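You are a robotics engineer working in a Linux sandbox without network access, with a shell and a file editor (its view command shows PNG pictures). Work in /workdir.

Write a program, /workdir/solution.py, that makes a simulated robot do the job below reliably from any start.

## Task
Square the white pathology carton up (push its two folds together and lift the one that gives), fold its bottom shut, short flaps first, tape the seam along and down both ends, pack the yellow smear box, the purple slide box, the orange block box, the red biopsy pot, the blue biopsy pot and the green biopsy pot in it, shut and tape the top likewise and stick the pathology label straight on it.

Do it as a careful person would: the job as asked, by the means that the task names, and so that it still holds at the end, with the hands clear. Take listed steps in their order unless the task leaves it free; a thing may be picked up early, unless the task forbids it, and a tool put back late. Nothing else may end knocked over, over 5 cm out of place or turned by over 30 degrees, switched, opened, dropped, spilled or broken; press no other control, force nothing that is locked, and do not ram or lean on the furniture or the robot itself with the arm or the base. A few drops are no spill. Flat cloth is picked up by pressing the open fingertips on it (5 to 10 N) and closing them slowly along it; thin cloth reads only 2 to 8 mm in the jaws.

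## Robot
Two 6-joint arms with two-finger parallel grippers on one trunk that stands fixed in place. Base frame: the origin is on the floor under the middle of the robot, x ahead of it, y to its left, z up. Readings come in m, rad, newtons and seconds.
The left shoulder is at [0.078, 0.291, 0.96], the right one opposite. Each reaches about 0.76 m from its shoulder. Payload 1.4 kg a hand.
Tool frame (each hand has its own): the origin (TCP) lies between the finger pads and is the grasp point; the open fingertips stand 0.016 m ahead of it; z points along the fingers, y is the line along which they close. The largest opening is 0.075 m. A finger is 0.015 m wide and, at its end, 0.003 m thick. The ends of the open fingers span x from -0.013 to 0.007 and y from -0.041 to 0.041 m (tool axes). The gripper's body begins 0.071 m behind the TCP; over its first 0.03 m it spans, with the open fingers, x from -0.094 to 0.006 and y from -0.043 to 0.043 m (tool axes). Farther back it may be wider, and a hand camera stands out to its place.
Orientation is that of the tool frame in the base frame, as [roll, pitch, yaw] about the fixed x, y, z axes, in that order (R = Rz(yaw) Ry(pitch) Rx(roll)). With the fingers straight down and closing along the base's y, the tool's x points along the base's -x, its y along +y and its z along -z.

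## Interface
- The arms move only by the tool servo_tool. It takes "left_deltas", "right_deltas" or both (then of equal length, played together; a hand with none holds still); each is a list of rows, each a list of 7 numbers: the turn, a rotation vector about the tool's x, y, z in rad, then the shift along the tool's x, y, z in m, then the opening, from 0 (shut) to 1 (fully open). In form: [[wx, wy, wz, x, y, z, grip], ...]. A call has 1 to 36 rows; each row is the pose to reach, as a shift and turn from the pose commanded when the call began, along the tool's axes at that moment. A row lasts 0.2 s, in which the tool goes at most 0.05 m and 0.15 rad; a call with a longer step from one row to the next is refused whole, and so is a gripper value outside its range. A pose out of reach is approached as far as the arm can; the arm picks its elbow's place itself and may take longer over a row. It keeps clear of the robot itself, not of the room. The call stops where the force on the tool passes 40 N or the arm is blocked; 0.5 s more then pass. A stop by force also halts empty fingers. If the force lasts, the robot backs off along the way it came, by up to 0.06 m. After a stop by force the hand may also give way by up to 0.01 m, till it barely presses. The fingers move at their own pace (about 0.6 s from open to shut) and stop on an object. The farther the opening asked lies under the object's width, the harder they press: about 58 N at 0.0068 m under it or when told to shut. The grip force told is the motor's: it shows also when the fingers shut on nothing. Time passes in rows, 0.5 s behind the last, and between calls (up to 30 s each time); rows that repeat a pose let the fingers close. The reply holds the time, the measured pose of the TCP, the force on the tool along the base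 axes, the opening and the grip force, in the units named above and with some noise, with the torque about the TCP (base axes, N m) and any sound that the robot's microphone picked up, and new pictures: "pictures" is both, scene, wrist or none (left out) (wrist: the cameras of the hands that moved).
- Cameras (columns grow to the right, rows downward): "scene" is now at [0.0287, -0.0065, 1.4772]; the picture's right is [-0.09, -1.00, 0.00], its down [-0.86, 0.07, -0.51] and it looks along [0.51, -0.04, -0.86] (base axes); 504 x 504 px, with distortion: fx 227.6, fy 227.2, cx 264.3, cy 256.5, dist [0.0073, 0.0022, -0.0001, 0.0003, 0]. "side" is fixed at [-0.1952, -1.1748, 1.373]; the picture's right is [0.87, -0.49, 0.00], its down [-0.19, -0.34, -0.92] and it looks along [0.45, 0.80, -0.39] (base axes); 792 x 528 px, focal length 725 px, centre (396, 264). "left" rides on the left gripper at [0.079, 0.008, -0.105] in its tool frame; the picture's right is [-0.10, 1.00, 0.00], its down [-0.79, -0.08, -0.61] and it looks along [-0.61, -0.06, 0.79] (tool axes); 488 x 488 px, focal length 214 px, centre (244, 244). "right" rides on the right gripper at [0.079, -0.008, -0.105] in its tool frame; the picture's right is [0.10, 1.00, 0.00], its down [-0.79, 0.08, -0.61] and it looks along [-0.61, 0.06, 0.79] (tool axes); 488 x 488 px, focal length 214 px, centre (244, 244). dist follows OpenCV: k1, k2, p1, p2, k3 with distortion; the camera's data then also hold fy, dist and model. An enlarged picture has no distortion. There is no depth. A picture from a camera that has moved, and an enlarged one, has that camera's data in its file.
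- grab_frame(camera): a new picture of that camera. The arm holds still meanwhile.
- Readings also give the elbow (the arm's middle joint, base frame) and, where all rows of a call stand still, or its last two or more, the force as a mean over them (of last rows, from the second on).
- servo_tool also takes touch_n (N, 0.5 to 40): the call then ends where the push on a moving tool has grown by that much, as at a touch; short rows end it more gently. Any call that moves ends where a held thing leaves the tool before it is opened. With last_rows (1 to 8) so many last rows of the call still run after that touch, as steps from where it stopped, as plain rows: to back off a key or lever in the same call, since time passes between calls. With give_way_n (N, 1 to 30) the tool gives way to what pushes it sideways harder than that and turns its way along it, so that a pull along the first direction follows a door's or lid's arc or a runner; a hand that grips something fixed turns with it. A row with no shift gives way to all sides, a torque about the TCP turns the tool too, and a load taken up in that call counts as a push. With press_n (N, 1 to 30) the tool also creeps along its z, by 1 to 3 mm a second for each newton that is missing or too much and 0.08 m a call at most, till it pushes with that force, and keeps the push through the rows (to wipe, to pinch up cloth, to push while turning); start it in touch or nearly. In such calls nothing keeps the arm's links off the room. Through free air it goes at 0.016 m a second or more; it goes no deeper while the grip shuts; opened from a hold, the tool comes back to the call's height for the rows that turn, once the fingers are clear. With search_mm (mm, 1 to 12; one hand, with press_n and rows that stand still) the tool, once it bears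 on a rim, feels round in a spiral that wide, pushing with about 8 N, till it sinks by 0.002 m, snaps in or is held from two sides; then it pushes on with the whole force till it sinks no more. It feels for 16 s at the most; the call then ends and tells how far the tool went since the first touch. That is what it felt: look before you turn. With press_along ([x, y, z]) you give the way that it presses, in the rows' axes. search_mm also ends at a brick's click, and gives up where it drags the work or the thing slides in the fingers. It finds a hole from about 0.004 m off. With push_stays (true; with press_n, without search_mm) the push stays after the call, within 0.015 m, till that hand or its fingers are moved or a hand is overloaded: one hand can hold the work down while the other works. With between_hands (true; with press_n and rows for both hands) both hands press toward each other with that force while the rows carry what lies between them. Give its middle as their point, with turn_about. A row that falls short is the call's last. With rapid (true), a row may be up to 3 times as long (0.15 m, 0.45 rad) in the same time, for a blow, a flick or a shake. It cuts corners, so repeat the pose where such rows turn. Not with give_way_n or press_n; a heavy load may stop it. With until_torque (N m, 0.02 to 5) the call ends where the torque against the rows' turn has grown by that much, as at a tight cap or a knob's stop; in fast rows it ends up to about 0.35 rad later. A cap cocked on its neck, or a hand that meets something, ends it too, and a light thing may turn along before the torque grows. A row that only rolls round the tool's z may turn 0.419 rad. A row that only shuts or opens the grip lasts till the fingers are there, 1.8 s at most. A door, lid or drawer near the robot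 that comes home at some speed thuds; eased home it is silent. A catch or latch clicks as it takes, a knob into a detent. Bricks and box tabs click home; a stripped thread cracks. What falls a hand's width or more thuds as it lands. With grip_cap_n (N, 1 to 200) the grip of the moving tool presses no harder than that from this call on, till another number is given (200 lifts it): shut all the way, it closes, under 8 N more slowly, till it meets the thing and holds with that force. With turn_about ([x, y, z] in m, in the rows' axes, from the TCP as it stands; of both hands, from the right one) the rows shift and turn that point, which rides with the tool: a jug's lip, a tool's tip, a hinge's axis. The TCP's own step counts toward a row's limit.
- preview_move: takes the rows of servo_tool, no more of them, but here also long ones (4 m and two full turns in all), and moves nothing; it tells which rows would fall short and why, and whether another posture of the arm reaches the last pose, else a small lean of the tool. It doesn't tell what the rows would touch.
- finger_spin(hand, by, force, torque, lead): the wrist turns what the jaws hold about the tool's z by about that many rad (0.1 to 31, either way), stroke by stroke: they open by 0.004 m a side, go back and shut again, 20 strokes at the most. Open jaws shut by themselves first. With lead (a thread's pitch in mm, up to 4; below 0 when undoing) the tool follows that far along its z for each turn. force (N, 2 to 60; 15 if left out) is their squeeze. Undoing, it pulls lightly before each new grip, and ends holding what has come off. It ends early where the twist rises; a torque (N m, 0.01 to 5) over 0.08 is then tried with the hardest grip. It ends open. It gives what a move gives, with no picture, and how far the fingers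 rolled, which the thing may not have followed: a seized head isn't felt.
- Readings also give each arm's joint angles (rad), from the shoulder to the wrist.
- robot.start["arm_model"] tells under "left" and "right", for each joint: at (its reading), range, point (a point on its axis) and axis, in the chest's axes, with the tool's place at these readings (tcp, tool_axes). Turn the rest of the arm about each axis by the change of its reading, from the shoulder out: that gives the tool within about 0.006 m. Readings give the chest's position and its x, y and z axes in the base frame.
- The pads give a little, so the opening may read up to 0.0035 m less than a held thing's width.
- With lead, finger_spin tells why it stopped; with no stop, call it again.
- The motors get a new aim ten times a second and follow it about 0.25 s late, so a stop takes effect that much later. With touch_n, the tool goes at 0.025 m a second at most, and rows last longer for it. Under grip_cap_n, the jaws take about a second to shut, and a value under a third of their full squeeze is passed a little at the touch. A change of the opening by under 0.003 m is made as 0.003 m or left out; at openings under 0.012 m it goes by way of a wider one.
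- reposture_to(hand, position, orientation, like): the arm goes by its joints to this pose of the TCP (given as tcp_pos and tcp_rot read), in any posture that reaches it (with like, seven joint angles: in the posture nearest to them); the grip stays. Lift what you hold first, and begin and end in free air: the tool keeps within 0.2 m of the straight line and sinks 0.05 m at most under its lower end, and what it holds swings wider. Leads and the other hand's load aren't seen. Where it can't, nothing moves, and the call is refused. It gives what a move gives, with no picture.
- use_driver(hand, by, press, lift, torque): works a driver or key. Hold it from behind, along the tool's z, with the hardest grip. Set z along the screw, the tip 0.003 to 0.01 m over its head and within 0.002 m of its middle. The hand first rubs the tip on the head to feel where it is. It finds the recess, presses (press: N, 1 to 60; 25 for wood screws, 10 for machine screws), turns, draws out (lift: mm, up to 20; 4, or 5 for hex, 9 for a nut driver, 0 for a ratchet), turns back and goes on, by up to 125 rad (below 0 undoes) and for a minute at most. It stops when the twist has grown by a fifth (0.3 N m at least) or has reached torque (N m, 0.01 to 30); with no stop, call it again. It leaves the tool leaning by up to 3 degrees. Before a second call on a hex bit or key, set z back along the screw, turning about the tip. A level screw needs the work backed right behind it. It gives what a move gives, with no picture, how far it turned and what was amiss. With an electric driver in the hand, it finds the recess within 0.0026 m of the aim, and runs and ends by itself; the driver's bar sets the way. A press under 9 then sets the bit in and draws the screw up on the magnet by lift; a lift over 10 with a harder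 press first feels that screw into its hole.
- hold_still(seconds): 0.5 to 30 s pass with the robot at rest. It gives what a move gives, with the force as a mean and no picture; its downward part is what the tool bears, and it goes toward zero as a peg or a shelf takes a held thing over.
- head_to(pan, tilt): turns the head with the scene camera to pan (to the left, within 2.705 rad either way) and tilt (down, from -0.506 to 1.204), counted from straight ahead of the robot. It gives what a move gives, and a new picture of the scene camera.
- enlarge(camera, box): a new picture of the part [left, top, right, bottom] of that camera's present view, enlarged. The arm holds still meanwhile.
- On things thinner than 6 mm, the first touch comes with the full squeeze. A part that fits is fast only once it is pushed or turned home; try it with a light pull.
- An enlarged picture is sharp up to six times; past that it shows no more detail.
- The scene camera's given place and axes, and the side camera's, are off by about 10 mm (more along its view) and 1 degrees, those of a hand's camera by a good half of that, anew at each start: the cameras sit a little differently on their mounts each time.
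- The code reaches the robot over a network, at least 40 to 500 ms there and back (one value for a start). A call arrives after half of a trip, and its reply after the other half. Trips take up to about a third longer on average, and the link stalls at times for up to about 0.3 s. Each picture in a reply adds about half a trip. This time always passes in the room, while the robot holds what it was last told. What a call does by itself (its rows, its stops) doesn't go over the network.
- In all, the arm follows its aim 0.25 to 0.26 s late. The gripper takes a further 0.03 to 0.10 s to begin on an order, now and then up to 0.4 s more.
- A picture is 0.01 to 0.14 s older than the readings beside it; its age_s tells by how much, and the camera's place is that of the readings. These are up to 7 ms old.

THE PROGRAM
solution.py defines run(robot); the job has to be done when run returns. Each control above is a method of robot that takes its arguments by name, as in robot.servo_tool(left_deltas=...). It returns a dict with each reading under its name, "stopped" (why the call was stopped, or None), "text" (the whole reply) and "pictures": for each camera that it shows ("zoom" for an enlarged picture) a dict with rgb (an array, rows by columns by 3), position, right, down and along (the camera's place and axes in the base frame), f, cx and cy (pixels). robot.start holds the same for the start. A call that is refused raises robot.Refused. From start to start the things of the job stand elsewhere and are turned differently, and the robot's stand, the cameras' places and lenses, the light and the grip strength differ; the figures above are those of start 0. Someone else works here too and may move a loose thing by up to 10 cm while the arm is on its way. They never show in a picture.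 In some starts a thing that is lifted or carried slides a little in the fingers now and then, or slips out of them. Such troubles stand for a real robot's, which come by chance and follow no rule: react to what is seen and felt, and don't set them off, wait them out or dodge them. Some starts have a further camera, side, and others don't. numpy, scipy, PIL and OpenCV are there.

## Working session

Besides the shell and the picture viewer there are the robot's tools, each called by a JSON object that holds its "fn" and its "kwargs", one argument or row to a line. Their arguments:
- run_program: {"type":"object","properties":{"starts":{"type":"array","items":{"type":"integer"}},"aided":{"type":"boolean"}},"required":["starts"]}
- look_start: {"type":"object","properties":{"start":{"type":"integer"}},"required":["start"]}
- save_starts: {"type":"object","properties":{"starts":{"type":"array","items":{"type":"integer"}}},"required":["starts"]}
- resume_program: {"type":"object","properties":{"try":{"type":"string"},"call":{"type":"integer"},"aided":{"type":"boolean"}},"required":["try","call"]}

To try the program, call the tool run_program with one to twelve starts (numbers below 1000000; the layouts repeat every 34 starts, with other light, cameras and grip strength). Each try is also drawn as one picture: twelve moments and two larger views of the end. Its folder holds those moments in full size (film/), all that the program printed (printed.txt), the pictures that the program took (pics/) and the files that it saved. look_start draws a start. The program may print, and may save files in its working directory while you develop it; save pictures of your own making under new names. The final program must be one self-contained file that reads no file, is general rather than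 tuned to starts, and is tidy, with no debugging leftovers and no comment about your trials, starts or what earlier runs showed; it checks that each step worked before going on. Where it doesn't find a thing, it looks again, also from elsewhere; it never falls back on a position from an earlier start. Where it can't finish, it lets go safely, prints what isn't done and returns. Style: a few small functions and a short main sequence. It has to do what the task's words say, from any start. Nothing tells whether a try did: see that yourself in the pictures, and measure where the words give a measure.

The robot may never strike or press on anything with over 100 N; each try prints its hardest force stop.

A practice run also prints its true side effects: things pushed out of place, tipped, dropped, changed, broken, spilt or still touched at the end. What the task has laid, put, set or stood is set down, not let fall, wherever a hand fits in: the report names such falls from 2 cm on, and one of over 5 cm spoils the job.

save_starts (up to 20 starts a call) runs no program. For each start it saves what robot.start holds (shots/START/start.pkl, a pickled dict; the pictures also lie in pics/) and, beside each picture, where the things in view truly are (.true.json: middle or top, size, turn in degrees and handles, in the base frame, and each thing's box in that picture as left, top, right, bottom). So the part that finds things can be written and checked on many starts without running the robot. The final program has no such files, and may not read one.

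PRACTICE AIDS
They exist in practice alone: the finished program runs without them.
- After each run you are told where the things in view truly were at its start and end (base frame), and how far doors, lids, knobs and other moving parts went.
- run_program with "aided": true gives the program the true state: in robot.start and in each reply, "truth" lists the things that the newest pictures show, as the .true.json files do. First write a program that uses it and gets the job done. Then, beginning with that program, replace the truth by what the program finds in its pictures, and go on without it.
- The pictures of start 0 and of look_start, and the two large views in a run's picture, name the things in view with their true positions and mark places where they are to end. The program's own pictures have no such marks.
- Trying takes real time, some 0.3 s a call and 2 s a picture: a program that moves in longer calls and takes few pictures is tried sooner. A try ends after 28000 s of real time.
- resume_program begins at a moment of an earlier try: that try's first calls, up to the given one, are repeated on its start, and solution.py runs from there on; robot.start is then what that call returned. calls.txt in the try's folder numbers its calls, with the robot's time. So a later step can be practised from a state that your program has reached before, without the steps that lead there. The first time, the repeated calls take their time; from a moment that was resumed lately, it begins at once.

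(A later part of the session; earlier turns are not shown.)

```bash
cd /workdir && cat src/e_pack.py && cat src/f_label.py
```

```text
# ---------------------------------------------------------------- the contents

PAD = np.array([-0.005, 0, 0.004])
# For each thing: its place in the carton (u, v), the hand's pitch and tilt there, and how far ahead of its middle it is held.
BERTHS = {'yellow smear box': (0.034, -0.025, 11, 13, 0.029), 'purple slide box': (-0.034, -0.025, 11, -13, 0.029),
          'orange block box': (0.032, -0.074, 38, 13, 0), 'red biopsy pot': (-0.033, -0.072, 37, -12, 0),
          'blue biopsy pot': (0.033, -0.071, 36, 12, 0), 'green biopsy pot': (-0.033, -0.071, 36, -12, 0)}


def item_grasp(bot, item, name):
    """The left hand's pose and opening on a thing, with room round the hand and as near as can be to the pitch that it will have
    in the carton. A hand that has to tilt far to reach a box takes it in the middle."""
    (length, width, _), (*_, pitch, _, ahead) = ITEMS[name][1], BERTHS[name]
    angles, tilts = (np.arange(0, 360, 20), [0]) if length == width else ([0, 180], [-24, -15, -6, 0, 6, 15, 24])
    ways = grid(angles, np.unique(np.minimum(np.array([-20, -10, 0, 10, 20, 27, 34]), 57 - pitch)), tilts)
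    costs = (ways[:, 1] ** 2 + 3 * ways[:, 2] ** 2) / 30000 + 0.03 * (np.abs(ways[:, 2]) > 6)
    best = -0.2, None
    for (angle, more, tilt), cost in zip(ways[costs.argsort()], np.sort(costs)):
        way = Pose(item.top, angle + item.angle * (length > width), item.top[2])
        p, R = way.at(ahead * (abs(tilt) <= 6), 0, -0.004), lean(way.U, way.V, pitch + more, tilt)
        if 0.015 - cost > best[0]:
            best = max(best, (bot.leeway('left', [(p, R), (p + 0.06 * Z, R)], (width + 0.016) / 0.075, [name]) - cost, p, R), key=lambda grasp: grasp[0])
    if best[1] is None:
        raise Trouble(f'the {name} is out of reach')
    dev('more', name, best)
    room = bot.clearance('left', bot.arm['left'].posture(*best[1:]), (width + 0.022) / 0.075, ('table', name))
    return *best[1:], (width + np.clip(0.011 + room, 0.011, 0.022)) / 0.075


def grip_item(bot, scene, name):
    def over(item):
        p, R, grip = item_grasp(bot, item, name)
        return {'left': (p + 0.05 * Z, R, grip)}

    arm = bot.arm['left']
    arm.tip = PAD
    item = approach(bot, lambda: scene.find_item(name), over, lambda: scene.item_close_up(name), scene.items[name])
    bot.go('left', arm.goal - 0.05 * Z, speed=0.05)
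    dev('say', 'down', (arm.at - arm.goal) * 1000, arm.grip * 75)
    if arm.at[2] > arm.goal[2] + 0.012:
        raise Trouble(f'the fingers do not get down beside the {name}')
    bot.settle('left')
    bot.go('left', grip=0, rest=7, grip_cap_n=10)
    dev('peek', 'gripped', arm.at, 0.3)
    return item


def swivel_item(bot, scene, name, item):
    """Turn the gripped box where it lies, until its length points more to the arm's base."""
    arm = bot.arm['left']
    swing = np.clip(wrap(bearing(item.top - arm.chain.points[0]) - item.angle, 180), -30, 30)
    scene.expect_item(name, Pose(scene.items[name].top, item.angle + swing, scene.items[name].top[2]))
    bot.go('left', arm.goal + 0.002 * Z, yawed(swing) @ arm.R, spin=0.3)
    bot.go('left', grip=(ITEMS[name][1][1] + 0.016) / 0.075, rest=4, grip_cap_n=200)
    bot.go('left', arm.goal + 0.06 * Z, speed=0.08)


def take_item(bot, scene, name):
    arm, size = bot.arm['left'], ITEMS[name][1]
    item = grip_item(bot, scene, name)
    for _ in range(2):
        if abs(arm.R[2, 1]) > sind(10):
            swivel_item(bot, scene, name, item)
            item = grip_item(bot, scene, name)
    corners = item.spread(grid(*[[0.012 - s / 2, s / 2 - 0.012] for s in size[:2]], [0.012 - size[2]]))
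    arm.take(0.4, NO_PUSH, np.column_stack([(corners - arm.p) @ arm.R, [0.013] * 4]))
    bot.things.pop(name, None)
    if arm.holds(size[1]):
        bot.go('left', arm.goal + 0.06 * Z, speed=0.05)
    if not arm.holds(size[1]):
        raise Trouble(f'the {name} is not in the hand')


def put_item(bot, scene, name):
    """Lower the held thing down the middle of the carton, lean it toward its place and set it down."""
    arm, (_, width, height), (u, v, pitch, tilt, _) = bot.arm['left'], ITEMS[name][1], BERTHS[name]
    low = (height - 0.004) * cosd(tilt) + width / 2 * sind(abs(tilt))

    def way_down(box):
        steps = [(0, -0.065, 0.24, 38, 0), (0, -0.065, 0.15, 38, 0), (0, min(v, -0.052), 0.1, max(pitch + 6, 33), 0),
                 (0.6 * u, min(v, -0.04), 0.056, max(pitch + 6, 27), 0.7 * tilt), (u, v, low, pitch, tilt)]
        return [(box.at(u, v, z - 0.096), lean(-box.V, box.U, pitch, tilt), None) for u, v, z, pitch, tilt in steps]

    way = way_down(approach(bot, scene.find_box, lambda box: {'left': way_down(box)[0]}, scene.box_close_up))
    for part in (way[1:3], way[3:4]):
        bot.move({'left': part}, speed=0.08, spin=0.4)
        bot.settle('left', within=0.003, tries=1)
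    bot.move({'left': way[4:]}, speed=0.04, spin=0.3)
    dev('peek', 'low', arm.at, 0.3, 'left')
    if not arm.holds(width):
        raise Trouble(f'the {name} has slipped out of the hand')
    arm.drop()
    bot.go('left', grip=(width + 0.009) / 0.075, rest=4, grip_cap_n=200)
    bot.move({'left': [(arm.goal - 0.02 * arm.R[:, 2],), way[2], *way[1::-1]]}, speed=0.1)


def lies_inside(bot, scene, name):
    """Look down into the carton for a thing."""
    box, arm = scene.find_box(), bot.arm['left']
    arm.tip = PAD
    poses = [(box.at(0, 0.035 + 0.003 * pitch, 0.115), lean(-box.V, box.U, pitch)) for pitch in (0, 8, 16, 24)]
    bot.travel('left', *next((pose for pose in poses if arm.reaches(pose)), poses[-1]), 1)
    view, floor = scene.hand_view('left'), box.spread(grid(np.linspace(-0.065, 0.065, 27), np.linspace(-0.1, 0.1, 41), [-0.08]))
    count = hued(view.sample(view.rgb, view.project(floor[view.shows(floor)])), ITEMS[name][0], 11, 0.4).sum()
    dev('inside', view, floor, count)
    return count > 6


def pack(bot, scene, name):
    bot.park('right')
    if not (bot.tries and lies_inside(bot, scene, name)):
        take_item(bot, scene, name)
        put_item(bot, scene, name)
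        if not lies_inside(bot, scene, name):
            raise Trouble(f'the {name} is not in the carton')


def swap_ends(bot, scene):
    """The hand reaches only the middle and one end of the carton's floor, so the carton is turned until its ends change places."""
    shift_box(bot, scene, FOLDING.moved(0.02, 0, 0, 85), 0.05)
    scene.expect_box(scene.box.moved(0, 0, 0, -180))


# ---------------------------------------------------------------- the label

LABEL_U = -0.034


def label_grip(along, bend, slant):
    """Tool frame that pinches the end of a label, slanting in from its left, and bends that end up."""
    ahead, up = cosd(bend) * along - sind(bend) * Z, sind(bend) * along + cosd(bend) * Z
    z = cosd(slant) * ahead - sind(slant) * np.cross(Z, along)
    return frame(z, np.cross(up, z))


def take_label(bot, scene):
    """Pinch the label's free end, as flat as the arm can, and peel it off."""
    arm = bot.arm['right']

    def way_in(label):
        for most, bend, slant in itertools.product((1e-4, 0.003, 0.006), (40, 48, 56, 64, 72), (10, 0, 22)):
            R = label_grip(label.U, bend, slant)
            p = label.at(0.014 * cosd(bend) + 0.018 * sind(bend) - 0.057, 0, 0.018 * cosd(bend) - 0.014 * sind(bend))
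            way = [(p - back * R[:, 2] + up * Z, R, 0.8) for back, up in ((0.04, 0.03), (0.03, 0), (0, 0))]
            postures = (arm.posture(*pose[:2], most) for pose in way + [(p + 0.13 * Z + 0.03 * label.U, R)])
            if all(q is not None and arm.chain.slack(q) + 20 * most > 0.08 and bot.clearance('right', q, 0.8, ['feeder']) > 0.005 for q in postures):
                dev('say', 'bend', bend, slant, most)
                scene.slant = slant
                return way
        raise Trouble('the label is out of reach')

    bot.park()
    arm.tip = TIP
    label = approach(bot, scene.find_label, lambda label: {'right': way_in(label)[0]},
                     lambda: scene.close_up(scene.hand_view('right'), label_wire, scene.label))
    bot.move({'right': way_in(label)[1:]}, speed=0.05)
    bot.settle('right')
    dev('peek', 'at', arm.at, 0.16, 'side')
    bot.go('right', grip=0.35, grip_cap_n=200)
    bot.go('right', arm.goal + 0.009 * Z, rest=2)
    bot.go('right', arm.goal + 0.003 * Z, grip=0, rest=5)
    dev('peek', 'shut', arm.at, 0.16, 'side')
    bot.go('right', arm.goal + 0.118 * Z + 0.03 * label.U, speed=0.05)
    dev('peek', 'up', arm.at - 0.03 * Z, 0.2, 'side')
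    across, _, along = turn([0, np.radians(scene.slant), 0]).T
    arm.take(0, NO_PUSH, beads(*[(TIP + side * across, TIP + side * across + 0.1 * along, 0.015) for side in (-0.03, 0.03)]))


def stick_label(bot, scene):
    """Set the label's far end on the near flap, lower the rest and draw the fingers out from under it."""
    arm = bot.arm['right']

    def laid(box, slope, up=0):
        return box.at(LABEL_U, 0.057 - 0.099 * cosd(slope), 0.004 + 0.099 * sind(slope) + up), label_grip(box.V, 45, scene.slant), 0

    if not len(arm.cargo):
        take_label(bot, scene)
    box = approach(bot, scene.find_box, lambda box: {'right': laid(box, 52, 0.025)})
    arm.drop()
    shift, twist = scene.sight_label(arm.goal, box.V, 52)
    dev('say', shift, twist, str(bot.T['pathology label']))
    way = [(p - shift, turn(-twist) @ R) for p, R, _ in [laid(box, 52, 0.012)] + [laid(box, slope) for slope in (52, 40, 28, 16, 6)]]
    bot.move({'right': way[:1]}, speed=0.05)
    bot.settle('right', within=0.0015, tries=3)
    bot.move({'right': way[1:]}, speed=0.03)
    dev('peek', 'laid', box.top, 0.3, 'side')
    bot.go('right', grip=0.25, rest=4)
    out = arm.goal - 0.035 * unit(arm.R[:, 2] * [1, 1, 0])
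    bot.move({'right': [(out,), (out + 0.04 * Z,)]}, speed=0.04)
    bot.park()


def rub_label(bot, scene):
    """Press the label on in its middle, then rub it all over with the fingertips."""
    arm = bot.arm['left']
    arm.tip = TIP
    label = approach(bot, scene.find_stuck_label, lambda label: {'left': (label.at(0, 0, 0.03), lean(-label.U, -label.V, 30), 0)})
    bot.move({'left': [(label.at(0, 0, 0.002),), (None, None, None, -7 * Z)]}, speed=0.04)
    strokes = [(-0.05, 0), (0.05, 0)] + [(u * way, v) for v, way in ((0.026, 1), (0.009, -1), (-0.009, 1), (-0.026, -1)) for u in (0.05, -0.05)]
    bot.move({'left': [(label.at(u, v, 0.002),) for u, v in strokes]}, speed=0.04)
    dev('peek', 'rubbed', label.top, 0.3, 'side')
    bot.move({'left': [(None, None, None, NO_PUSH), (arm.goal + 0.05 * Z,)]}, speed=0.06)
    bot.park()
    if abs(wrap(scene.find_stuck_label().angle - scene.box.angle - 90)) > 5:
        raise Trouble('the label is not straight')
    dev('say', str(bot.T['pathology label']))
```

```bash
cd /workdir && cat src/d_tape.py && cat src/y_job.py
```

```text
# ---------------------------------------------------------------- the tape

GRIPPED = np.diag([1., -1, -1])
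TAPING_HOLD = 0.05, GRIPPED
ROLLER = np.array([0.2345, -0.034, 0])


def gun_shape(place, axes):
    """Spheres that cover the tape gun, for a tool that is at place on its handle with these axes."""
    roll = [((0.126 + 0.04 * cosd(a), 0.025 + 0.04 * sind(a), z) for z in (-0.015, 0.015)) for a in range(0, 360, 45)]
    shape = beads(((-0.05, 0, 0), (0.07, 0, 0), 0.015), ((0.2345, -0.034, -0.016), (0.2345, -0.034, 0.016), 0.013),
                  ((0.07, 0, -0.023), (0.23, -0.03, -0.023), 0.006), *[(*ends, 0.014) for ends in roll])
    return np.column_stack([(shape[:, :3] - [place, 0, 0]) @ axes, shape[:, 3]])


def on_handle(gun, place, axes, up=0):
    """The right hand's pose on the handle of the lying gun."""
    return gun.at(place, 0, up), gun.axes @ axes


def handle_leeway(bot, place, axes, *guns):
    return bot.leeway('right', [on_handle(gun, place, axes, up) for gun in guns for up in (0, 0.05)], 0.9, GUN)


def carrying(bot, *guns):
    """The hold (place, axes) from behind the handle with which the hand best reaches the gun at these poses."""
    holds = {pitch: (0.03, lean(*np.eye(3)[:2], pitch)) for pitch in (0, 15, -15, 30, -30, 42)}
    return holds[max(holds, key=lambda pitch: handle_leeway(bot, *holds[pitch], *guns) - abs(pitch) / 4000)]


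def take_gun(bot, scene, hold):
    """Lift the gun by its handle; hold gives the hold for the gun's pose."""
    arm = bot.arm['right']
    arm.tip = np.zeros(3)
    for _ in range(3):
        gun = approach(bot, scene.find_gun, lambda gun: {'right': (*on_handle(gun, *hold(gun), 0.05), 0.9)},
                       lambda: scene.close_up(scene.hand_view('right'), gun_wire, scene.gun))
        scene.hold = place, axes = hold(gun)
        bot.go('right', *on_handle(gun, place, axes), speed=0.06)
        bot.settle('right')
        bot.go('right', grip=0, rest=4, grip_cap_n=200)
        if arm.holds(0.022):
            arm.take(4.1, np.array([0.117 - place, 0.01, 0]) @ axes, gun_shape(place, axes))
            bot.go('right', *on_handle(gun, place, axes, 0.035), speed=0.08)
            if arm.holds(0.022):
                for name in GUN:
                    del bot.things[name]
                return
        arm.drop()
        bot.move({'right': [(None, None, 0.9), (None,), on_handle(gun, place, axes, 0.06)]})
    raise Trouble('the tape gun does not stay in the hand')


def lay_gun(bot, scene, gun):
    put_down(bot, 'right', *on_handle(gun, *scene.hold), 0.8)
    scene.expect_gun(gun)


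def gun_rest(bot, scene):
    """A free place where the hand can lay the gun down and take it the other way round."""
    arm = bot.arm['right']
    radius, facing, roll = grid(np.arange(0.24, 0.45, 0.02), np.arange(-90, 50, 3), [-104, -90, -76, 76, 90, 104]).T
    places = np.column_stack([arm.chain.points[0, :2] + radius[:, None] * np.column_stack([cosd(facing), sind(facing)]), facing + roll])
    points = np.vstack([patch(0.06, 0.055) + [0.13, 0.025, 0], patch(0.04, 0.025) + [0.21, -0.025, 0], patch(0.06, 0.025)]) + (TABLE + 0.025) * Z
    work = [scene.spot(pose).block(0.085, 0.125, 0, 1) for pose in (FOLDING, TAPING)]
    room = scene.room(poses_spread(places, points), np.arange(len(points)) < 81, [scene.box.block(0.08, 0.115, -1, 1), bot.things['feeder'], *work])
    cost = 10 * (0.045 - room).clip(0) + 0.2 * np.linalg.norm(places[:, :2] - scene.home.top[:2], axis=1)
    with arm.bare():
        for values in places[cost.argsort()[:400]]:
            gun = Pose(values, values[2], TABLE + 0.029)
            if all(handle_leeway(bot, *hold, gun) > 0.003 for hold in (TAPING_HOLD, scene.hold)):
                dev('rest', gun.values, room[(places == values).all(1)][0])
                return gun
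    raise Trouble('there is no room to turn the tape gun')


def turn_gun(bot, scene):
    """Lay the gun so that the hand can take it the other way round, which the wrist needs for taping."""
    take_gun(bot, scene, lambda gun: carrying(bot, gun))
    scene.home = scene.home if scene.rest else scene.gun
    scene.rest = gun_rest(bot, scene)
    lay_gun(bot, scene, scene.rest)


def fetch_gun(bot, scene):
    def hold(gun):
        if handle_leeway(bot, *TAPING_HOLD, gun) < -0.012:
            raise Unseen('the tape gun does not lie ready')
        return TAPING_HOLD

    try:
        take_gun(bot, scene, hold)
    except Unseen:
        turn_gun(bot, scene)
        take_gun(bot, scene, hold)


def return_gun(bot, scene):
    """Put the gun back where it lay when it was first taken."""
    for _ in range(3):
        take_gun(bot, scene, lambda gun: carrying(bot, gun, scene.home))
        lay_gun(bot, scene, scene.home)
        bot.park()
        if scene.find_gun().off(scene.home) < 0.045:
            return
    raise Trouble('the tape gun is not back in its place')


def roll_along(bot, stops, into, force, drag=NO_PUSH):
    """Roll the tape on along a face through the stops (p, R), at the depth that is felt."""
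    arm = bot.arm['right']
    for p, R in stops:
        bot.go('right', p + into * ((arm.goal - p) @ into), R, push=force * into + drag, speed=0.04, rest=0)
        arm.learn(into)
        dev('roll', arm.at - p)
        if abs((arm.goal - p) @ into) > 0.035:
            raise Trouble('the roller has lost the carton')


def tape_up(bot, box, gun):
    """Roll the tape up the right end, and bring the roller round the edge without pressing on it."""
    arm, V = bot.arm['right'], box.V
    bot.go('right', box.at(0, -0.155, -0.047), gun(-25), speed=0.1)
    bot.settle('right', tries=3)
    bot.go('right', box.at(0, -0.128, -0.05), speed=0.04)
    roll_along(bot, [(box.at(0, -0.125, z), gun(-25)) for z in (-0.05, -0.04, -0.03, -0.02, -0.01)], V, 7)
    p = arm.goal
    bot.move({'right': [(p + 0.01 * Z, None, None, 4 * V), (p + 0.02 * Z, None, None, V), (p + 0.034 * Z + 0.004 * V, None, None, NO_PUSH)]}, speed=0.03)
    bot.settle('right', within=0.006)
    bot.go('right', p + 0.034 * Z + 0.024 * V, speed=0.03)
    bot.settle('right', within=0.006)


def hold_down(bot, box, u, v, skew, pitch, tilt):
    """Move the left fingers to another place on the carton's top, and hold it down there."""
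    askew = box.moved(0, 0, 0, skew)
    bot.move({'left': [(None, None, None, NO_PUSH), (bot.arm['left'].goal + 0.025 * Z,),
                       (box.at(u, v, 0.03), lean(-askew.V, askew.U, pitch, tilt), 0), (box.at(u, v, 0.015),)]}, speed=0.08)
    bot.settle('left')
    bot.move({'left': [(box.at(u, v, 0.003),), (None, None, None, -18 * Z)]}, speed=0.04)


def tape_along(bot, box, gun):
    """Roll the tape along the seam. The left fingers make room, and then hold near the seam again, lest the carton turn round them."""
    roll_along(bot, [(box.at(0, -0.098, 0.014), gun(-25))], -Z, 3)
    roll_along(bot, [(box.at(0, v, 0.014), gun(-25)) for v in (-0.096, -0.08, -0.06, -0.04, -0.02)], -Z, 8)
    hold_down(bot, box, 0.063, 0.065, -18, 56, -45)
    dev('beside')
    roll_along(bot, [(box.at(0, v, 0.014), gun(tilt)) for v, tilt in ((0, -20), (0.02, -10), (0.04, 0), (0.06, 15), (0.08, 28), (0.098, 38))], -Z, 8)
    hold_down(bot, box, 0.023, 0.028, -35, 62, -35)
    dev('behind')


def tape_down(bot, box, gun):
    """Bring the roller round the far edge, roll the tape down the left end, and tilt the gun until its blade cuts."""
    arm, V = bot.arm['right'], box.V
    p = arm.goal
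    steep = max(tilt for tilt in (46, 50, 54, 58) if tilt == 46 or arm.reaches((box.at(0, 0.11, -0.065), gun(tilt)), (box.at(0, 0.13, -0.02), gun(tilt))))
    dev('say', 'steep', steep)
    bot.move({'right': [(p + 0.008 * V, None, None, -3 * Z), (p + 0.02 * V, None, None, NO_PUSH)]}, speed=0.03)
    for beyond in (0.035, 0.047, 0.059):
        bot.go('right', p + beyond * V - 0.006 * Z, gun(46), push=NO_PUSH, speed=0.03)
        bot.track([{'right': (p + beyond * V - 0.03 * Z, gun(steep), None, NO_PUSH)}], speed=0.03, within=0.003, most=3)
        dev('roll', arm.at - arm.goal)
        if arm.at[2] < p[2] - 0.02:
            break
    down = (arm.goal - box.top)[2]
    bot.go('left', push=4 * V - 18 * Z)
    for force in (2, 6):
        roll_along(bot, [(box.at(0, 0.125, down), gun(steep))], -V, force)
    roll_along(bot, [(box.at(0, 0.125, down - z), gun(steep)) for z in (0.005, 0.012, 0.02, 0.03, 0.04)], -V, 6, -1.5 * Z)
    dev('rolled')
    for tilt in (48, 40, 32, 24):
        bot.go('right', R=gun(tilt), push=-4 * V, spin=0.3)
        dev('cut', tilt)
        if bot.heard('snap'):
            break
    bot.move({'right': [(None, None, None, NO_PUSH), (arm.goal + 0.02 * V, gun(42)), (arm.goal + 0.02 * V + 0.1 * Z, gun(20))]}, speed=0.08)


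def tape(bot, scene):
    """Hold the long flaps shut, and run one strip up the right end, along the seam and down the left end."""
    def gun(tilt):
        aside = np.interp(tilt, [38, 55], [0, 1]) * np.interp(box.top[2], [UPRIGHT, UPTURNED], [6, -1])
        return turn(np.radians(aside) * box.V) @ np.column_stack([-Z, -box.V, -box.U]) @ yawed(tilt) @ lie.T

    left, right = bot.arm['left'], bot.arm['right']
    shift_box(bot, scene, TAPING, 0.04)
    bot.park('right')
    box = hold_shut(bot, scene)
    fetch_gun(bot, scene)
    right.tip, lie = GRIPPED @ (ROLLER - [TAPING_HOLD[0], 0, 0]), GRIPPED
    bot.travel('right', box.at(-0.1, -0.17, -0.01), gun(-25), speed=0.18)
    middle, lie = scene.sight_gun(*TAPING_HOLD)
    right.tip, lie = middle + lie @ ROLLER, GRIPPED @ turn(turn_of(GRIPPED @ lie) / 2)
    dev('roller')
    tape_up(bot, box, gun)
    tape_along(bot, box, gun)
    scene.taped = True
    tape_down(bot, box, gun)
    dev('taped')
    bot.move({'left': [(None, None, None, NO_PUSH), (left.goal + 0.03 * Z,), (left.goal + 0.04 * Z + 0.07 * box.U,)]})
    bot.park('left')
    lay_gun(bot, scene, scene.rest)
    bot.park()
    if not scene.shows_tape():
        raise Trouble('the seam is not taped')


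# ---------------------------------------------------------------- the job

def survey(bot, scene):
    bot.park()
    scene.calibrate()
    scene.survey()


def calibrate(bot, scene, h):
    scene.calibrate_hand(h)


TRIES = 6
MISHAPS = Trouble, ValueError, IndexError, cv2.error
CONTENTS = [(pack, name) for name in ITEMS]
JOB = {'finding the things': [(survey,), (calibrate, 'left'), (calibrate, 'right')],
       'squaring the carton up': [(square_up,), (stand_up, UPTURNED)],
       'shutting and taping the bottom': [(fold_short_flaps,), (turn_gun,), (fold_long_flaps,), (tape,)],
       'packing': [(tip_over,), (stand_up, UPRIGHT), *CONTENTS[:4], (swap_ends,), (shift_box, FOLDING.moved(0, 0, 0, -8)), *CONTENTS[4:]],
       'shutting and taping the top': [(fold_short_flaps,), (fold_long_flaps,), (tape,), (turn_box,), (return_gun,)],
       'labelling': [(stick_label,), (rub_label,)]}


def persist(bot, scene, step, *details):
    """Do a step; when it does not work, withdraw and begin it again."""
    for attempt in range(TRIES):
        bot.tries = attempt
        try:
            return step(bot, scene, *details)
        except MISHAPS as trouble:
            dev('retry', trouble)
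            with contextlib.suppress(*MISHAPS):
                withdraw(bot)
            if attempt == TRIES - 1:
                raise


def run(robot):
    bot = Bot(robot)
    scene = Scene(bot)
    for k, steps in enumerate(JOB.values()):
        try:
            for step in steps:
                persist(bot, scene, *step)
        except MISHAPS as trouble:
            print(f'Stopped: {trouble}. Not done:', ', '.join(list(JOB)[k:]))
            return
    print('Done.')
```

```bash
cd /workdir && cat src/b_scene.py
```

```text
# ---------------------------------------------------------------- the things

NO_PANELS = np.zeros((0, 4, 3))
FAR, LEFT, NEAR, RIGHT = range(4)
SHUT = 90, 120, 90, 120
GUN = {'roll': (0.128, 0.026, 0.052, 0.052, 0.03), 'nose': (0.2, -0.024, 0.048, 0.024, 0.03), 'handle': (0.005, 0, 0.07, 0.011, 0.015)}
TAPE_HUE = 30
UPTURNED, UPRIGHT, LYING = TABLE + 0.177, TABLE + 0.1025, TABLE + 0.153
ITEMS = {'yellow smear box': (50, (0.08, 0.04, 0.022)), 'purple slide box': (270, (0.082, 0.034, 0.03)),
         'orange block box': (23, (0.062, 0.046, 0.034)), 'red biopsy pot': (0, (0.042, 0.042, 0.042)),
         'blue biopsy pot': (218, (0.042, 0.042, 0.042)), 'green biopsy pot': (138, (0.042, 0.042, 0.042))}


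class Pose:
    """A place with level axes U and V, turned by angle."""

    def __init__(self, centre, angle, height):
        self.top, self.angle = np.r_[centre[:2], height], angle
        self.axes = yawed(angle)
        self.U, self.V, _ = self.axes.T

    @property
    def values(self):
        return np.r_[self.top[:2], self.angle]

    def at(self, u, v, z):
        return self.top + self.axes @ (u, v, z)

    def moved(self, u, v, z=0, angle=0):
        return Pose(self.at(u, v, 0), self.angle + angle, self.top[2] + z)

    def raised(self, height):
        return Pose(self.top, self.angle, height)

    def off(self, other):
        return np.linalg.norm(self.top - other.top) + 0.002 * abs(wrap(self.angle - other.angle))

    def block(self, u, v, low, high):
        return self.at(0, 0, (low + high) / 2), self.axes, np.array([u, v, (high - low) / 2])

    def spread(self, points):
        return self.top + np.asarray(points) @ self.axes.T


def grid(*lines):
    return np.stack(np.meshgrid(*lines), -1).reshape(-1, len(lines))


def patch(u, v, z=0):
    return grid(np.linspace(-u, u, 9), np.linspace(-v, v, 9), [z])


STANDING = patch(0.0765, 0.1115)


def poses_spread(places, points):
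    """The points as they lie for each of many places (x, y, angle)."""
    return places[:, None] * [1, 1, 0] + points @ turn(np.radians(-places[:, 2:]) * Z)


def placed(values, height, segments, panels=NO_PANELS):
    pose = Pose(values, values[2], height)
    return pose.spread(segments), pose.spread(panels)


def cuboid(top, height):
    return np.array([top] + [[a, b, b - height * Z, a - height * Z] for a, b in outline(top)])


def flat_wire(values):
    """The upper flaps of the flat carton, which may gape by an angle: U runs from its bottom flaps to its top flaps, V along its walls."""
    raised = 0.15 * np.array([0, 1 - cosd(values[3]), sind(values[3])])
    flaps = [np.array([(0.054 * s, v, 0.0125), (0.1265 * s, v, 0.0125), (0.1265 * s, w, z), (0.054 * s, w, z)]) + np.outer([1, 1, w < 0, w < 0], raised)
             for s in (-1, 1) for v, w, z in ((0.038, 0.183, 0.0075), (0.032, -0.183, 0.0125))]
    return placed(values, TABLE, np.vstack([outline(flap)[:3] for flap in flaps]))


def finger_wire():
    """The open fingers' outline as their own camera sees it, in the tool's axes."""
    inner = [(-0.04, 0.0388, -0.0245), (-0.0108, 0.0388, 0.016), (0.005, 0.0388, 0.016)]
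    outer = [(0.005, 0.0409, 0.016), (0.006, 0.045, -0.0115), (0.006, 0.0525, -0.03)]
    finger = np.vstack([outline(inner)[:2], outline(outer)[:2]])
    return np.vstack([finger, finger * [1, -1, 1]]), NO_PANELS


def carton_wire(values, height):
    """The squared carton, from its rim's middle (its upper wall's when it lies, open end to the robot), skew and four flap angles."""
    skew, flaps = values[3], values[4:]
    rim = rectangle((0, 0, 0), 0.0765 * np.array([cosd(skew), sind(skew), 0]), (0, 0.1115, 0))[[1, 2, 3, 0]]
    drop = (0.177 if height == LYING else height - TABLE) * Z
    panels = []
    for a, b, angle in zip(rim, np.roll(rim, -1, 0), flaps):
        run = unit(b - a)
        out = 0.076 * (cosd(angle) * Z + sind(angle) * np.cross(Z, run))
        panels += [[a + 0.003 * run, a + 0.003 * run + out, b - 0.003 * run + out, b - 0.003 * run], [a, a - drop, b - drop, b]]
    panels = np.array(panels)
    if height == LYING:
        panels = (panels - rim[:2].mean(0) + 0.0505 * Z) @ turn([0, np.pi / 2, 0]) + 0.0765 * (cosd(skew) - 1) * Z
    return placed(values, height, outline(*panels), panels)


def taped_wire(values, height):
    faces = cuboid(rectangle(0.002 * Z, (0.0775, 0, 0), (0, 0.1125, 0)), height - TABLE + 0.002)
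    tape = rectangle(0.002 * Z, (0.024, 0, 0), (0, 0.1125, 0))
    return placed(values, height, np.vstack([outline(*faces), outline(tape)[1::2]]), faces)


def item_wire(values, size):
    top = rectangle((0, 0, 0), (size[0] / 2, 0, 0), (0, size[1] / 2, 0))
    if size[0] == size[1]:
        rings = [circle(-z * Z, r, count=16) for z, r in ((0, 0.021), (0.011, 0.021), (0.042, 0.0195))]
        inside = [rectangle(-0.021 * Z, 0.0205 * yawed(a)[0], 0.021 * Z) for a in (0, 45, 90, 135)]
        return placed(values * [1, 1, 0], TABLE + 0.004 + size[2], outline(*rings), inside)
    return placed(values, TABLE + 0.004 + size[2], outline(*cuboid(top, size[2])), cuboid(top, size[2]))


def item_block(item, size):
    return item.block(size[0] / 2, size[1] / 2, -size[2], 0)


def gun_blocks(gun):
    return {name: gun.moved(u, v).block(length, width, -0.03, top) for name, (u, v, length, width, top) in GUN.items()}


def gun_wire(values):
    """The tape gun, from the middle of its handle: U points to the roller, and the roll is on the side of V."""
    rings = [circle(np.array([0.128, 0.026, 0.028]), r) for r in (0.054, 0.037)] + [circle(np.array([0.235, -0.034, 0.028]), 0.012, count=8)]
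    return placed(values, TABLE + 0.029, outline(rectangle((0.007, 0, 0.013), (0.0645, 0, 0), (0, 0.0105, 0)), *rings))


def held_gun_wire():
    """The tape gun from any side, in its own axes: the roll, its hub, the handle and the tape that runs to the roller."""
    roll, handle = circle(np.array([0.128, 0.026, 0]), 0.055, count=20), rectangle((0.007, 0, 0), (0.0645, 0, 0), (0, 0.0105, 0))
    sides = np.array([[a - z * Z, b - z * Z, b + z * Z, a + z * Z] for ring, z in ((roll, 0.024), (handle, 0.014)) for a, b in outline(ring)])
    tape = rectangle((0.18, -0.037, 0), (0.05, -0.009, 0), 0.024 * Z)
    hub = circle(np.array([0.128, 0.026, 0.025]), 0.037)
    return np.vstack([outline(roll - 0.024 * Z, roll + 0.024 * Z, hub, *sides[-4:]), outline(tape)[::2]]), sides


def label_wire(values):
    """The label, whose free end points against U, and its feeder."""
    label, feeder = rectangle((0, 0, 0), (0.057, 0, 0), (0, 0.038, 0)), cuboid(rectangle((0.029, 0, -0.0015), (0.054, 0, 0), (0, 0.0585, 0)), 0.072)
    sides = outline(*feeder[1:]).reshape(4, 4, 2, 3)[:, 1:3].reshape(-1, 2, 3)
    return placed(values, TABLE + 0.075, np.vstack([outline(label), outline(feeder[0])[:3], sides]), np.vstack([[label], feeder]))


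def hued(rgb, hue, within=14, least=0.42):
    h, s, v = np.moveaxis(cv2.cvtColor(rgb.reshape(1, -1, 3) / 255, cv2.COLOR_RGB2HSV).reshape(rgb.shape), -1, 0)
    return (np.abs(wrap(h - hue)) < within) & (s > least) & (v > 0.18)


def pale(rgb):
    """Pixels of the carton's colour."""
    return (rgb.min(-1) > 0.84 * rgb.max(-1)) & (rgb[..., 0] > 0.94 * rgb[..., 1]) & (rgb.max(-1) > 95)


class Scene:
    """What the head camera shows, and where the things were last seen."""
    CELL = 0.004
    GRID = np.stack(np.meshgrid(np.arange(0.1, 1.0, CELL), np.arange(-0.85, 0.85, CELL), [0], indexing='ij'), -1)[:, :, 0]

    def __init__(self, bot):
        self.bot = bot
        self.mounts, self.gains = ({camera: np.full(size, value) for camera in ('scene', *HANDS)} for size, value in ((6, 0.0), (3, 1.0)))
        self.box = self.gun = self.label = self.rest = self.hold = self.slant = None
        self.items, self.gape, self.pried, self.taped = {}, 0, False, False

    def view(self, picture, camera='scene', carrier=BASE):
        blind = np.vstack([np.column_stack(arm.body(arm.q)) + [0, 0, 0, 0.004 if h == camera else 0.01] for h, arm in self.bot.arm.items()])
        return View(dict(picture, rgb=picture['rgb'] * self.gains[camera]), self.mounts[camera], blind, carrier)

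    def hand_view(self, h):
        arm = self.bot.arm[h]
        view = self.view(self.bot.call('grab_frame', camera=h)['pictures'][h], h, arm.reading)
        view.place(self.mounts[h], (arm.pos, arm.rot))
        return view

    def look(self, point, size, pan=None):
        """An enlarged picture of so many metres round a point."""
        way = np.asarray(point) - [0, 0, 1.48]
        tilt = min(1.2, np.arctan2(-way[2], np.hypot(*way[:2]) - 0.03))
        whole = self.view(self.bot.call('head_to', pan=float(np.radians(bearing(way)) if pan is None else pan), tilt=float(tilt))['pictures']['scene'])
        half = min(size / 2 / whole.pixel_size(point), len(whole.rgb) / 2 - 1)
        middle = np.clip(whole.project(np.array(point)), half, len(whole.rgb) - half)
        box = np.r_[middle - half, middle + half].astype(int).tolist()
        return self.view(self.bot.call('enlarge', camera='scene', box=box)['pictures']['zoom'])

    def plan(self, view, z):
        """The picture as seen from above, for things of this height."""
        return view.sample(view.rgb, view.project(self.GRID + z * Z), cv2.BORDER_CONSTANT)

    def cells(self, points):
        return np.round((points[..., :2] - self.GRID[0, 0, :2]) / self.CELL).astype(np.int32)

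    def lookup(self, chart, points):
        return chart[tuple(np.moveaxis(np.clip(self.cells(points), 0, np.array(chart.shape) - 1), -1, 0))]

    def depth(self, mask):
        """How deep each cell lies in the mask."""
        inner, outer = (cv2.distanceTransform(m.astype(np.uint8), cv2.DIST_L2, 5) for m in (mask > 0, mask == 0))
        return self.CELL * (inner - outer)

    def room(self, points, firm, avoid):
        """How far the points keep from what stands on the table and from the blocks to avoid; the firm ones also from its edge."""
        gaps = [self.lookup(self.free, points), self.lookup(self.inside, points) + np.where(firm, 0.035, 1), *(distance(points, block) for block in avoid)]
        return np.min(gaps, axis=(0, -1))

    def lack(self, places, points, avoid=()):
        """For places (x, y, angle) of a thing that covers these points of the table, how much room is wanting."""
        avoid = [*avoid, *(self.bot.things[name] for name in GUN if name in self.bot.things)]
        firm = (np.abs(points[:, 1]) < 0.5 * points[:, 1].max()) | (np.abs(points[:, 0]) < 0.04)
        return (0.035 - self.room(poses_spread(places, points + (TABLE + 0.025) * Z), firm, avoid)).clip(0)

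    def spot(self, wanted, points=STANDING, swing=0, weight=8, avoid=()):
        """The pose next to the wanted one that has room for a thing."""
        line = np.arange(-0.15, 0.151, 0.01)
        offsets = grid(line, line, np.arange(-swing, swing + 1, 5))
        cost = 12 * ((offsets * [1.3, 1, 0.0025]) ** 2).sum(1) + weight * self.lack(wanted.values + offsets, points, avoid)
        values = wanted.values + offsets[cost.argmin()]
        return Pose(values, values[2], wanted.top[2])

    def calibrate(self):
        """Find how the head camera sits on its mount from the outline of the robot's own platform, and its colour cast."""
        views = [self.look([0.1, y, 0.85], 0.9, pan) for y, pan in ((0.25, 1.3), (-0.25, -1.3), (0, 0))]

        def platform(mount):
            for view in views:
                view.place(mount)
            return outline(rectangle((0.0426, 0, 0.854), (0.1216, 0, 0), (0, 0.4354, 0))), NO_PANELS

        self.mounts['scene'], seen, found = fit(platform, np.zeros(6), [0.02] * 3 + [0.03] * 3, views, (24, 16, 10, 6, 3, 3))
        if found.sum() < 0.5 * seen.sum():
            raise Trouble('the head camera cannot be calibrated')
        middle = self.plan(views[-1], TABLE)[70:150, 100:320]
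        self.gains['scene'] = np.array([137, 168, 157]) / np.median(middle[hued(middle, 145, 45, 0.09)], 0)

    def lookouts(self, h, flat):
        """Tool poses of all kinds from which a hand's camera sees the flat carton."""
        arm, chance, postures = self.bot.arm[h], np.random.default_rng(0), []
        for yaw, pitch, tilt, far in chance.uniform((-110, -15, -55, 0.24), (110, 75, 55, 0.36), (500, 4)):
            R = lean(*yawed(yaw).T[:2], pitch, tilt)
            eye = flat.top - far * R @ [-0.5, 0, 0.86]
            q = arm.chain.solve(eye - R @ [0.079, 0, -0.105], R) if eye[2] > TABLE + 0.15 else None
            if q is not None and arm.chain.slack(q) > 0.1 and self.bot.clearance(h, q, 1) > 0.04:
                postures.append(q)
        chosen = postures[:1]
        while len(chosen) < 14:
            chosen.append(max(postures, key=lambda q: np.linalg.norm((chosen - q) * [2, 2, 2, 1.4, 1.4, 1], axis=1).min()))
        return [arm.chain.pose(q) for q in sorted(chosen, key=lambda q: q[5])]

    def calibrate_hand(self, h):
        """Find the offsets of an arm's joints and base from its camera's pictures of the flat carton and of its own fingers."""
        arm, flat, shots = self.bot.arm[h], self.box, []
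        for p, R in self.lookouts(h, flat):
            with contextlib.suppress(NoWay):
                self.bot.travel(h, p, R, 1)
                self.bot.go(h, rest=0)
                shots.append((self.hand_view(h), arm.q))
        self.bot.park()
        bare, values = copy.copy(shots[0][0]), np.zeros(12)
        bare.blind = beads()

        def fingers(shift):
            bare.place(np.r_[shift, values[9:]])
            return finger_wire()

        def carton(values):
            for view, q in shots:
                p, R = arm.told.pose(q + values[:6])
                view.place(np.r_[shift, values[9:]], (p + values[6:9], R))
            return flat_wire(np.r_[flat.values, 0])

        for _ in range(2):
            shift = fit(fingers, np.zeros(3), [0.005] * 3, [bare], (16, 10, 6, 4, 3))[0]
            values, seen, found = fit(carton, np.zeros(12), [0.012] * 3 + [0.04] * 3 + [0.01, 0.01, 0.004] + [0.008] * 3,
                                      [view for view, _ in shots], (24, 24, 16, 10, 6, 4, 3))
        dev('hand', h, shots, shift, values, found.sum() / seen.sum())
        if self.find_flat().off(flat) > 0.006 or found.sum() < 0.45 * seen.sum():
            raise Trouble(f'the {h} arm cannot be calibrated')
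        arm.correct(values[:6], values[6:9])
        self.mounts[h] = np.r_[shift, values[9:]]
        white = np.median([view.sample(view.rgb, view.project(flat.spread(patch(0.06, 0.1)))) for view, _ in shots], (0, 1))
        self.gains[h] = self.gains[h] * white.mean() / white

    def patches(self, mask, size):
        """The middles of the patches on the table that fill a square of this size best."""
        fill = cv2.blur((mask & self.table).astype(np.float32), (round(size / self.CELL) | 1,) * 2)
        fill = cv2.GaussianBlur(fill, (0, 0), 1.5)
        for _ in range(3):
            middle = self.GRID.reshape(-1, 3)[fill.argmax()]
            if fill.max() > 0.15:
                yield middle[:2]
            fill[np.linalg.norm(self.GRID - middle, axis=-1) < size + 0.03] = 0

    def close_up(self, view, wire, pose):
        """A thing's pose as an arm has it, from a picture of its own camera; None if it is not there."""
        def raised(values):
            return [part + values[3] * Z for part in wire(values[:3])]

        fits = [fit(raised, view.search(raised, np.r_[pose.values, up], 0.016, 3), [0.008, 0.008, 3, 0.008], [view], (9, 6, 4, 3)) for up in (-0.008, 0, 0.008)]
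        values, seen, found = max(fits, key=lambda result: 2 * result[2].sum() - result[1].sum())
        dev('fit', 'close', view, raised, values, seen, found)
        if found.sum() > 0.72 * (seen.sum() + 4) and abs(values[3]) < 0.022:
            return Pose(values, values[2], pose.top[2] + values[3])

    def locate(self, name, wire, size, last, hints, proves, spread=()):
        """Fit a wire model where the thing was last, then there again with the hands aside, then at the hints from wide pictures."""
        def guesses():
            if last is not None:
                yield last
                self.bot.park()
                yield last
            for pan in (0, -0.5, 0.5):
                view = self.look([0.45, 0, TABLE], 1.6, pan)
                for hint in hints(view):
                    yield view.search(wire, *hint)

        for guess in guesses():
            view = self.look(wire(guess)[0].mean((0, 1)), size)
            values, seen, found = fit(wire, view.search(wire, guess, 0.028, 9), [0.01, 0.01, 4, *spread], [view], (7, 4, 3))
            dev("fit", name, view, wire, values, seen, found)
            values = proves(view, values, found.sum() / (seen.sum() + 4))
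            if values is not None:
                return values
        raise Unseen(f'the {name} is not seen')

    def find_flat(self):
        def hints(view):
            plan = self.plan(view, TABLE)
            return [(np.r_[p, 0, 0], 0.06, 90) for p in self.patches(pale(plan) & (plan.max(-1) > 140) & self.near, 0.25)]

        def proves(view, values, share):
            if self.box is None:
                ways = [values, values + [0, 0, 180, 0]]
                values = min(ways, key=lambda way: view.sample(view.tone, view.project(flat_wire(way)[0][::3].reshape(2, 4, 3).mean(1))).sum())
            elif share < 0.9 and self.pried:
                fits = [fit(flat_wire, view.search(flat_wire, np.r_[self.box.values, gape], 0.1, 24), [0.01, 0.01, 4, 0.2 + min(gape, 4)], [view], (7, 4, 3))
                        for gape in (0, 5, 10, 16, 24, 33, 44, 56, 70)]
                values, seen, found = max(fits, key=lambda result: 2 * result[2].sum() - result[1].sum())
                dev("fit", "gape", view, flat_wire, values, seen, found)
                share = found.sum() / (seen.sum() + 4)
            return values if share > 0.65 else None

        values = self.locate('flat carton', flat_wire, 0.55, self.box and np.r_[self.box.values, self.gape], hints, proves, [0.2 + min(self.gape, 4)])
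        self.gape = values[3] * (values[3] > 2)
        return self.expect_box(Pose(values, wrap(values[2]), TABLE))

    def find_box(self, *doubtful, least=0.6):
        """The squared carton, with its skew and the angles of its flaps; the doubtful flaps are looked for at every angle."""
        height = self.box.top[2]
        guess = np.r_[self.box.values, self.skew, self.flaps]

        def wire(values):
            return carton_wire(values, height)

        def hints(view):
            middles = [view.on_level(view.project(np.r_[p, TABLE]), (height + TABLE) / 2 + 0.02)
                       for p in self.patches(pale(self.plan(view, TABLE)) & (self.free > 0), 0.2)]
            return [(np.r_[p[:2], guess[2:]], 0.08, 87) for p in middles[:2]] + [(guess, 0.11, 45)]

        def proves(view, values, share):
            for k in 4 + np.array(doubtful if share > 0.6 else range(-1, 4), int):
                tried = np.arange(-36, 37, 2) if k == 3 else np.arange(-18, 20 if height == LYING else 110, 3)
                part = slice(None) if k == 3 else slice(8 * k - 32, 8 * k - 29)
                scores = [view.support(*wire(np.r_[values[:k], a, values[k + 1:]]), part) for a in tried]
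                values[k] = tried[np.argmax((np.array(scores) + 3) * (1 + (k > 3) * np.exp(-((tried - guess[k]) / 12) ** 2)))]
            values, seen, found = fit(wire, values, [0.005, 0.005, 2, 2, 3, 3, 3, 3], [view], (4, 3))
            dev("fit", "carton2", view, wire, values, seen, found)
            return values if found.sum() > least * (seen.sum() + 10) and self.lookup(self.free, values) > 0.02 else None

        if self.taped and height != LYING:
            with contextlib.suppress(Unseen):
                values = self.locate('taped carton', lambda values: taped_wire(values, height), 0.46, guess, hints,
                                     lambda view, values, share: values if share > 0.68 else None, [1] * 5)
                return self.expect_box(Pose(values, values[2], height), 0, SHUT)
        values = self.locate('carton', wire, 0.46, guess, hints, proves, (3, 6, 6, 6, 6))
        return self.expect_box(Pose(values, values[2], height), values[3], values[4:])

    def shows_box(self, box, flaps):
        """Whether the carton is found this way up, with its flaps about so."""
        self.expect_box(box, 0, flaps)
        with contextlib.suppress(Unseen):
            self.find_box(least=0.67)
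            return np.abs(self.flaps - flaps).max() < 35
        return False

    def shows_tape(self):
        """Whether tape lies along the seam and down the end that faces the camera."""
        box = self.find_box()
        view, across = self.look(box.top, 0.4), [-0.012, 0, 0.012]
        parts = grid(across, np.linspace(-0.1, 0.1, 21), [0.003]), grid(across, [0.112], np.linspace(-0.025, -0.006, 8))
        shares = [self.coloured(view, box.spread(points), TAPE_HUE) for points in parts]
        dev('tape', view, shares)
        self.taped = shares[0] > 0.3
        return shares[0] > 0.75 and shares[1] > 0.5

    def box_close_up(self):
        return self.close_up(self.hand_view('left'), lambda values: carton_wire(np.r_[values, self.skew, self.flaps], self.box.top[2]), self.box)

    def expect_box(self, box, skew=0, flaps=(0, 0, 0, 0)):
        self.box, self.skew, self.flaps = box, skew, np.array(flaps, float)
        standing = 0.08, 0.113, -0.18, 0.004 + 0.076 * cosd(min(flaps))
        self.bot.things['carton'] = box.block(*{TABLE: (0.127, 0.186, 0, 0.012 + 0.15 * sind(self.gape)), LYING: (0.127, 0.113, -0.16, 0.003)}.get(box.top[2], standing))
        return box

    def expect_flap(self, flap, angle):
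        self.flaps[flap] = angle
        self.expect_box(self.box, self.skew, self.flaps)

    def find_gun(self):
        def hints(view):
            hubs = self.patches(hued(self.plan(view, TABLE + 0.057), 0), 0.06)
            return [(np.r_[hub - (yawed(a) @ [0.128, 0.026, 0])[:2], a], 0.05, 24) for hub in list(hubs)[:1]
                    for a in [max(range(-180, 180, 6), key=lambda a: self.coloured(view, Pose(hub, a, TABLE + 0.04).spread(patch(0.06, 0.008) - [0.12, 0.026, 0]), 0))]]

        def proves(view, values, share):
            return values if share > 0.6 and self.coloured(view, Pose(values, values[2], TABLE + 0.042).spread(patch(0.05, 0.006)), 0) > 0.4 else None

        values = self.locate('tape gun', gun_wire, 0.42, self.gun and self.gun.values, hints, proves)
        return self.expect_gun(Pose(values, values[2], TABLE + 0.029))

    def sight_gun(self, place, axes):
        """Where the middle of the held gun's handle is in the tool's axes, and how the gun's axes lie in them."""
        arm = self.bot.arm['right']

        def hold(values):
            lie = axes.T @ turn(values[3:])
            return axes.T @ values[:3] - place * lie[:, 0], lie

        def wire(values):
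            middle, lie = hold(values)
            return [arm.pos + (middle + part @ lie.T) @ arm.rot.T for part in held_gun_wire()]

        with arm.bare():
            view = self.look(wire(np.zeros(6))[0].mean((0, 1)), 0.4)
        fits = [fit(wire, (along, 0, depth, 0, droop, 0), [0.005, 0.004, 0.006, 0.02, 0.06, 0.025], [view], (12, 8, 6, 4, 3))
                for along, depth, droop in grid([-0.012, 0, 0.012], [-0.02, -0.007, 0.007, 0.02], [-0.05, 0.08, 0.2])]
        values, seen, found = max(fits, key=lambda result: result[2].sum())
        dev('fit', 'held', view, wire, values, seen, found)
        if found.sum() < 0.5 * (seen.sum() + 4):
            raise Trouble('the tape gun is not in the hand')
        return hold(values)

    def expect_gun(self, gun):
        self.gun = gun
        self.bot.things.update(gun_blocks(gun))
        return gun

    def find_label(self):
        def hints(view):
            return [(np.r_[p, 0], 0.08, 180) for p in self.patches(self.plan(view, TABLE + 0.06).max(-1) < 80, 0.15)]

        values = self.locate('label', label_wire, 0.42, self.label and self.label.values, hints, lambda view, values, share: values if share > 0.65 else None)
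        return self.expect_label(Pose(values, values[2], TABLE + 0.075))

    def sight_label(self, tip, along, slope):
        """By how much the label in the hand is shifted and turned from hanging straight from the tip at this slope."""
        axes = frame(cosd(slope) * along - sind(slope) * Z, np.cross(Z, along))
        side = np.array([(0.038, up, ahead) for ahead, up in ((-0.015, -0.0015), (0.023, 0.002), (0.061, 0.002), (0.099, 0))])
        rim = outline(np.vstack([side, side[::-1] * [-1, 1, 1]]))

        def wire(values):
            return tip + values[:3] + rim @ (turn(values[3:]) @ axes).T, NO_PANELS

        view = self.look(tip + 0.04 * axes[:, 2], 0.3)
        fits = [fit(wire, np.r_[shift, 0, 0, 0], [0.006] * 3 + [0.05] * 3, [view], (14, 9, 6, 4, 3)) for shift in grid(*[[-0.007, 0, 0.007]] * 2, [0])]
        values, seen, found = max(fits, key=lambda result: result[2].sum())
        dev('fit', 'held', view, wire, values, seen, found)
        if found.sum() > 0.7 * (seen.sum() + 4):
            return values[:3], values[3:]
        if self.shows_label():
            raise Trouble('the label has not come off its feeder')
        return np.zeros((2, 3))

    def shows_label(self):
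        """Whether the label lies on its feeder."""
        view, points = self.look(self.label.top, 0.3), self.label.spread(patch(0.04, 0.03))
        white = view.sample(view.rgb, view.project(points))[view.shows(points)].min(-1) > 110
        dev('say', 'white', white.sum(), len(white))
        return white.sum() > 0.4 * (len(white) + 4)

    def find_stuck_label(self):
        box = self.find_box()
        guess = box.moved(-0.034, 0, 0.0025, 90)

        def wire(values):
            return placed(values, guess.top[2], outline(rectangle((0, 0, 0), (0.057, 0, 0), (0, 0.038, 0))))

        values = self.locate('stuck label', wire, 0.25, guess.values, lambda view: [], lambda view, values, share: values if share > 0.6 else None)
        return Pose(values, values[2], guess.top[2])

    def expect_label(self, label):
        self.label, self.bot.things['feeder'] = label, label.moved(0.015, 0).block(0.07, 0.06, -0.075, 0)
        return label

    def find_item(self, name):
        hue, size = ITEMS[name]
        top, last = TABLE + 0.004 + size[2], self.items.get(name)

        def hints(view):
            mask = hued(self.plan(view, top), hue, 11 + hue / 20, 0.35 if hue in (0, 138) else 0.2) & self.near
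            mask &= distance(self.GRID + top * Z, self.gun.moved(0.09, 0.016).block(0.155, 0.063, -1, 1)) > 0.02
            return [(np.r_[p, 0], 0.024, 90 * (size[0] > size[1])) for p in self.patches(mask, size[1] + 0.01)]

        def proves(view, values, share):
            return values if share > 0.52 and self.coloured(view, Pose(values, values[2], top).spread(0.45 * patch(*size[:2])), hue) > 0.25 else None

        values = self.locate(name, lambda values: item_wire(values, size), 0.36, last and last.values, hints, proves)
        return self.expect_item(name, Pose(values, values[2] * (size[0] > size[1]), top))

    def item_close_up(self, name):
        """A thing's pose from the left hand's camera, which also tells where its neighbours stand now."""
        view, found = self.hand_view('left'), {}
        for other, (_, size) in ITEMS.items():
            top = self.items[other].top
            if other == name or other in self.bot.things and np.linalg.norm(top - self.items[name].top) < 0.13 and view.shows(top[None])[0]:
                found[other] = self.close_up(view, lambda values: item_wire(values, size), self.items[other])
                self.bot.things[other] = item_block(found[other] or self.items[other], size)
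        return found[name]

    def expect_item(self, name, item):
        self.items[name], self.bot.things[name] = item, item_block(item, ITEMS[name][1])
        return item

    def coloured(self, view, points, hue):
        """How many of the points that show have this hue."""
        seen = view.shows(points)
        return hued(view.sample(view.rgb, view.project(points)), hue, 11 + hue / 20, 0.35 if hue in (0, 138) else 0.12)[seen].sum() / (seen.sum() + 4)

    def survey(self):
        """Find the table, the things of the job, and what else stands on it."""
        view = self.look([0.45, 0, TABLE], 1.8, 0)
        plan = self.plan(view, TABLE)
        green = cv2.morphologyEx((hued(plan, 155, 28, 0.1) & ~hued(plan, 155, 28, 0.4)).astype(np.uint8), cv2.MORPH_OPEN, np.ones((3, 3)))
        parts = cv2.connectedComponents(green)[1]
        green = (parts == 1 + np.bincount(parts.ravel())[1:].argmax()).astype(np.uint8)
        self.table = cv2.fillConvexPoly(np.zeros_like(green), cv2.convexHull(cv2.findNonZero(green)), 1) > 0
        self.near = self.GRID[..., 0] < 0.72
        self.find_flat()
        self.home = self.find_gun()
        self.find_label()
        for name in ITEMS:
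            self.find_item(name)
        for name in ('carton', *GUN):
            centre, axes, half = self.bot.things[name]
            corners = centre + (np.array(list(np.ndindex(2, 2, 2))) * 2 - 1) * (half + (0.006 if name == 'carton' else 0.016)) @ axes.T
            cv2.fillConvexPoly(green, cv2.convexHull(self.cells(view.on_level(view.project(corners), TABLE))[:, ::-1].copy()), 1)
        self.free = self.depth(cv2.morphologyEx(green, cv2.MORPH_CLOSE, np.ones((3, 3))) | ~self.table)
        self.inside = self.depth(self.table)
```

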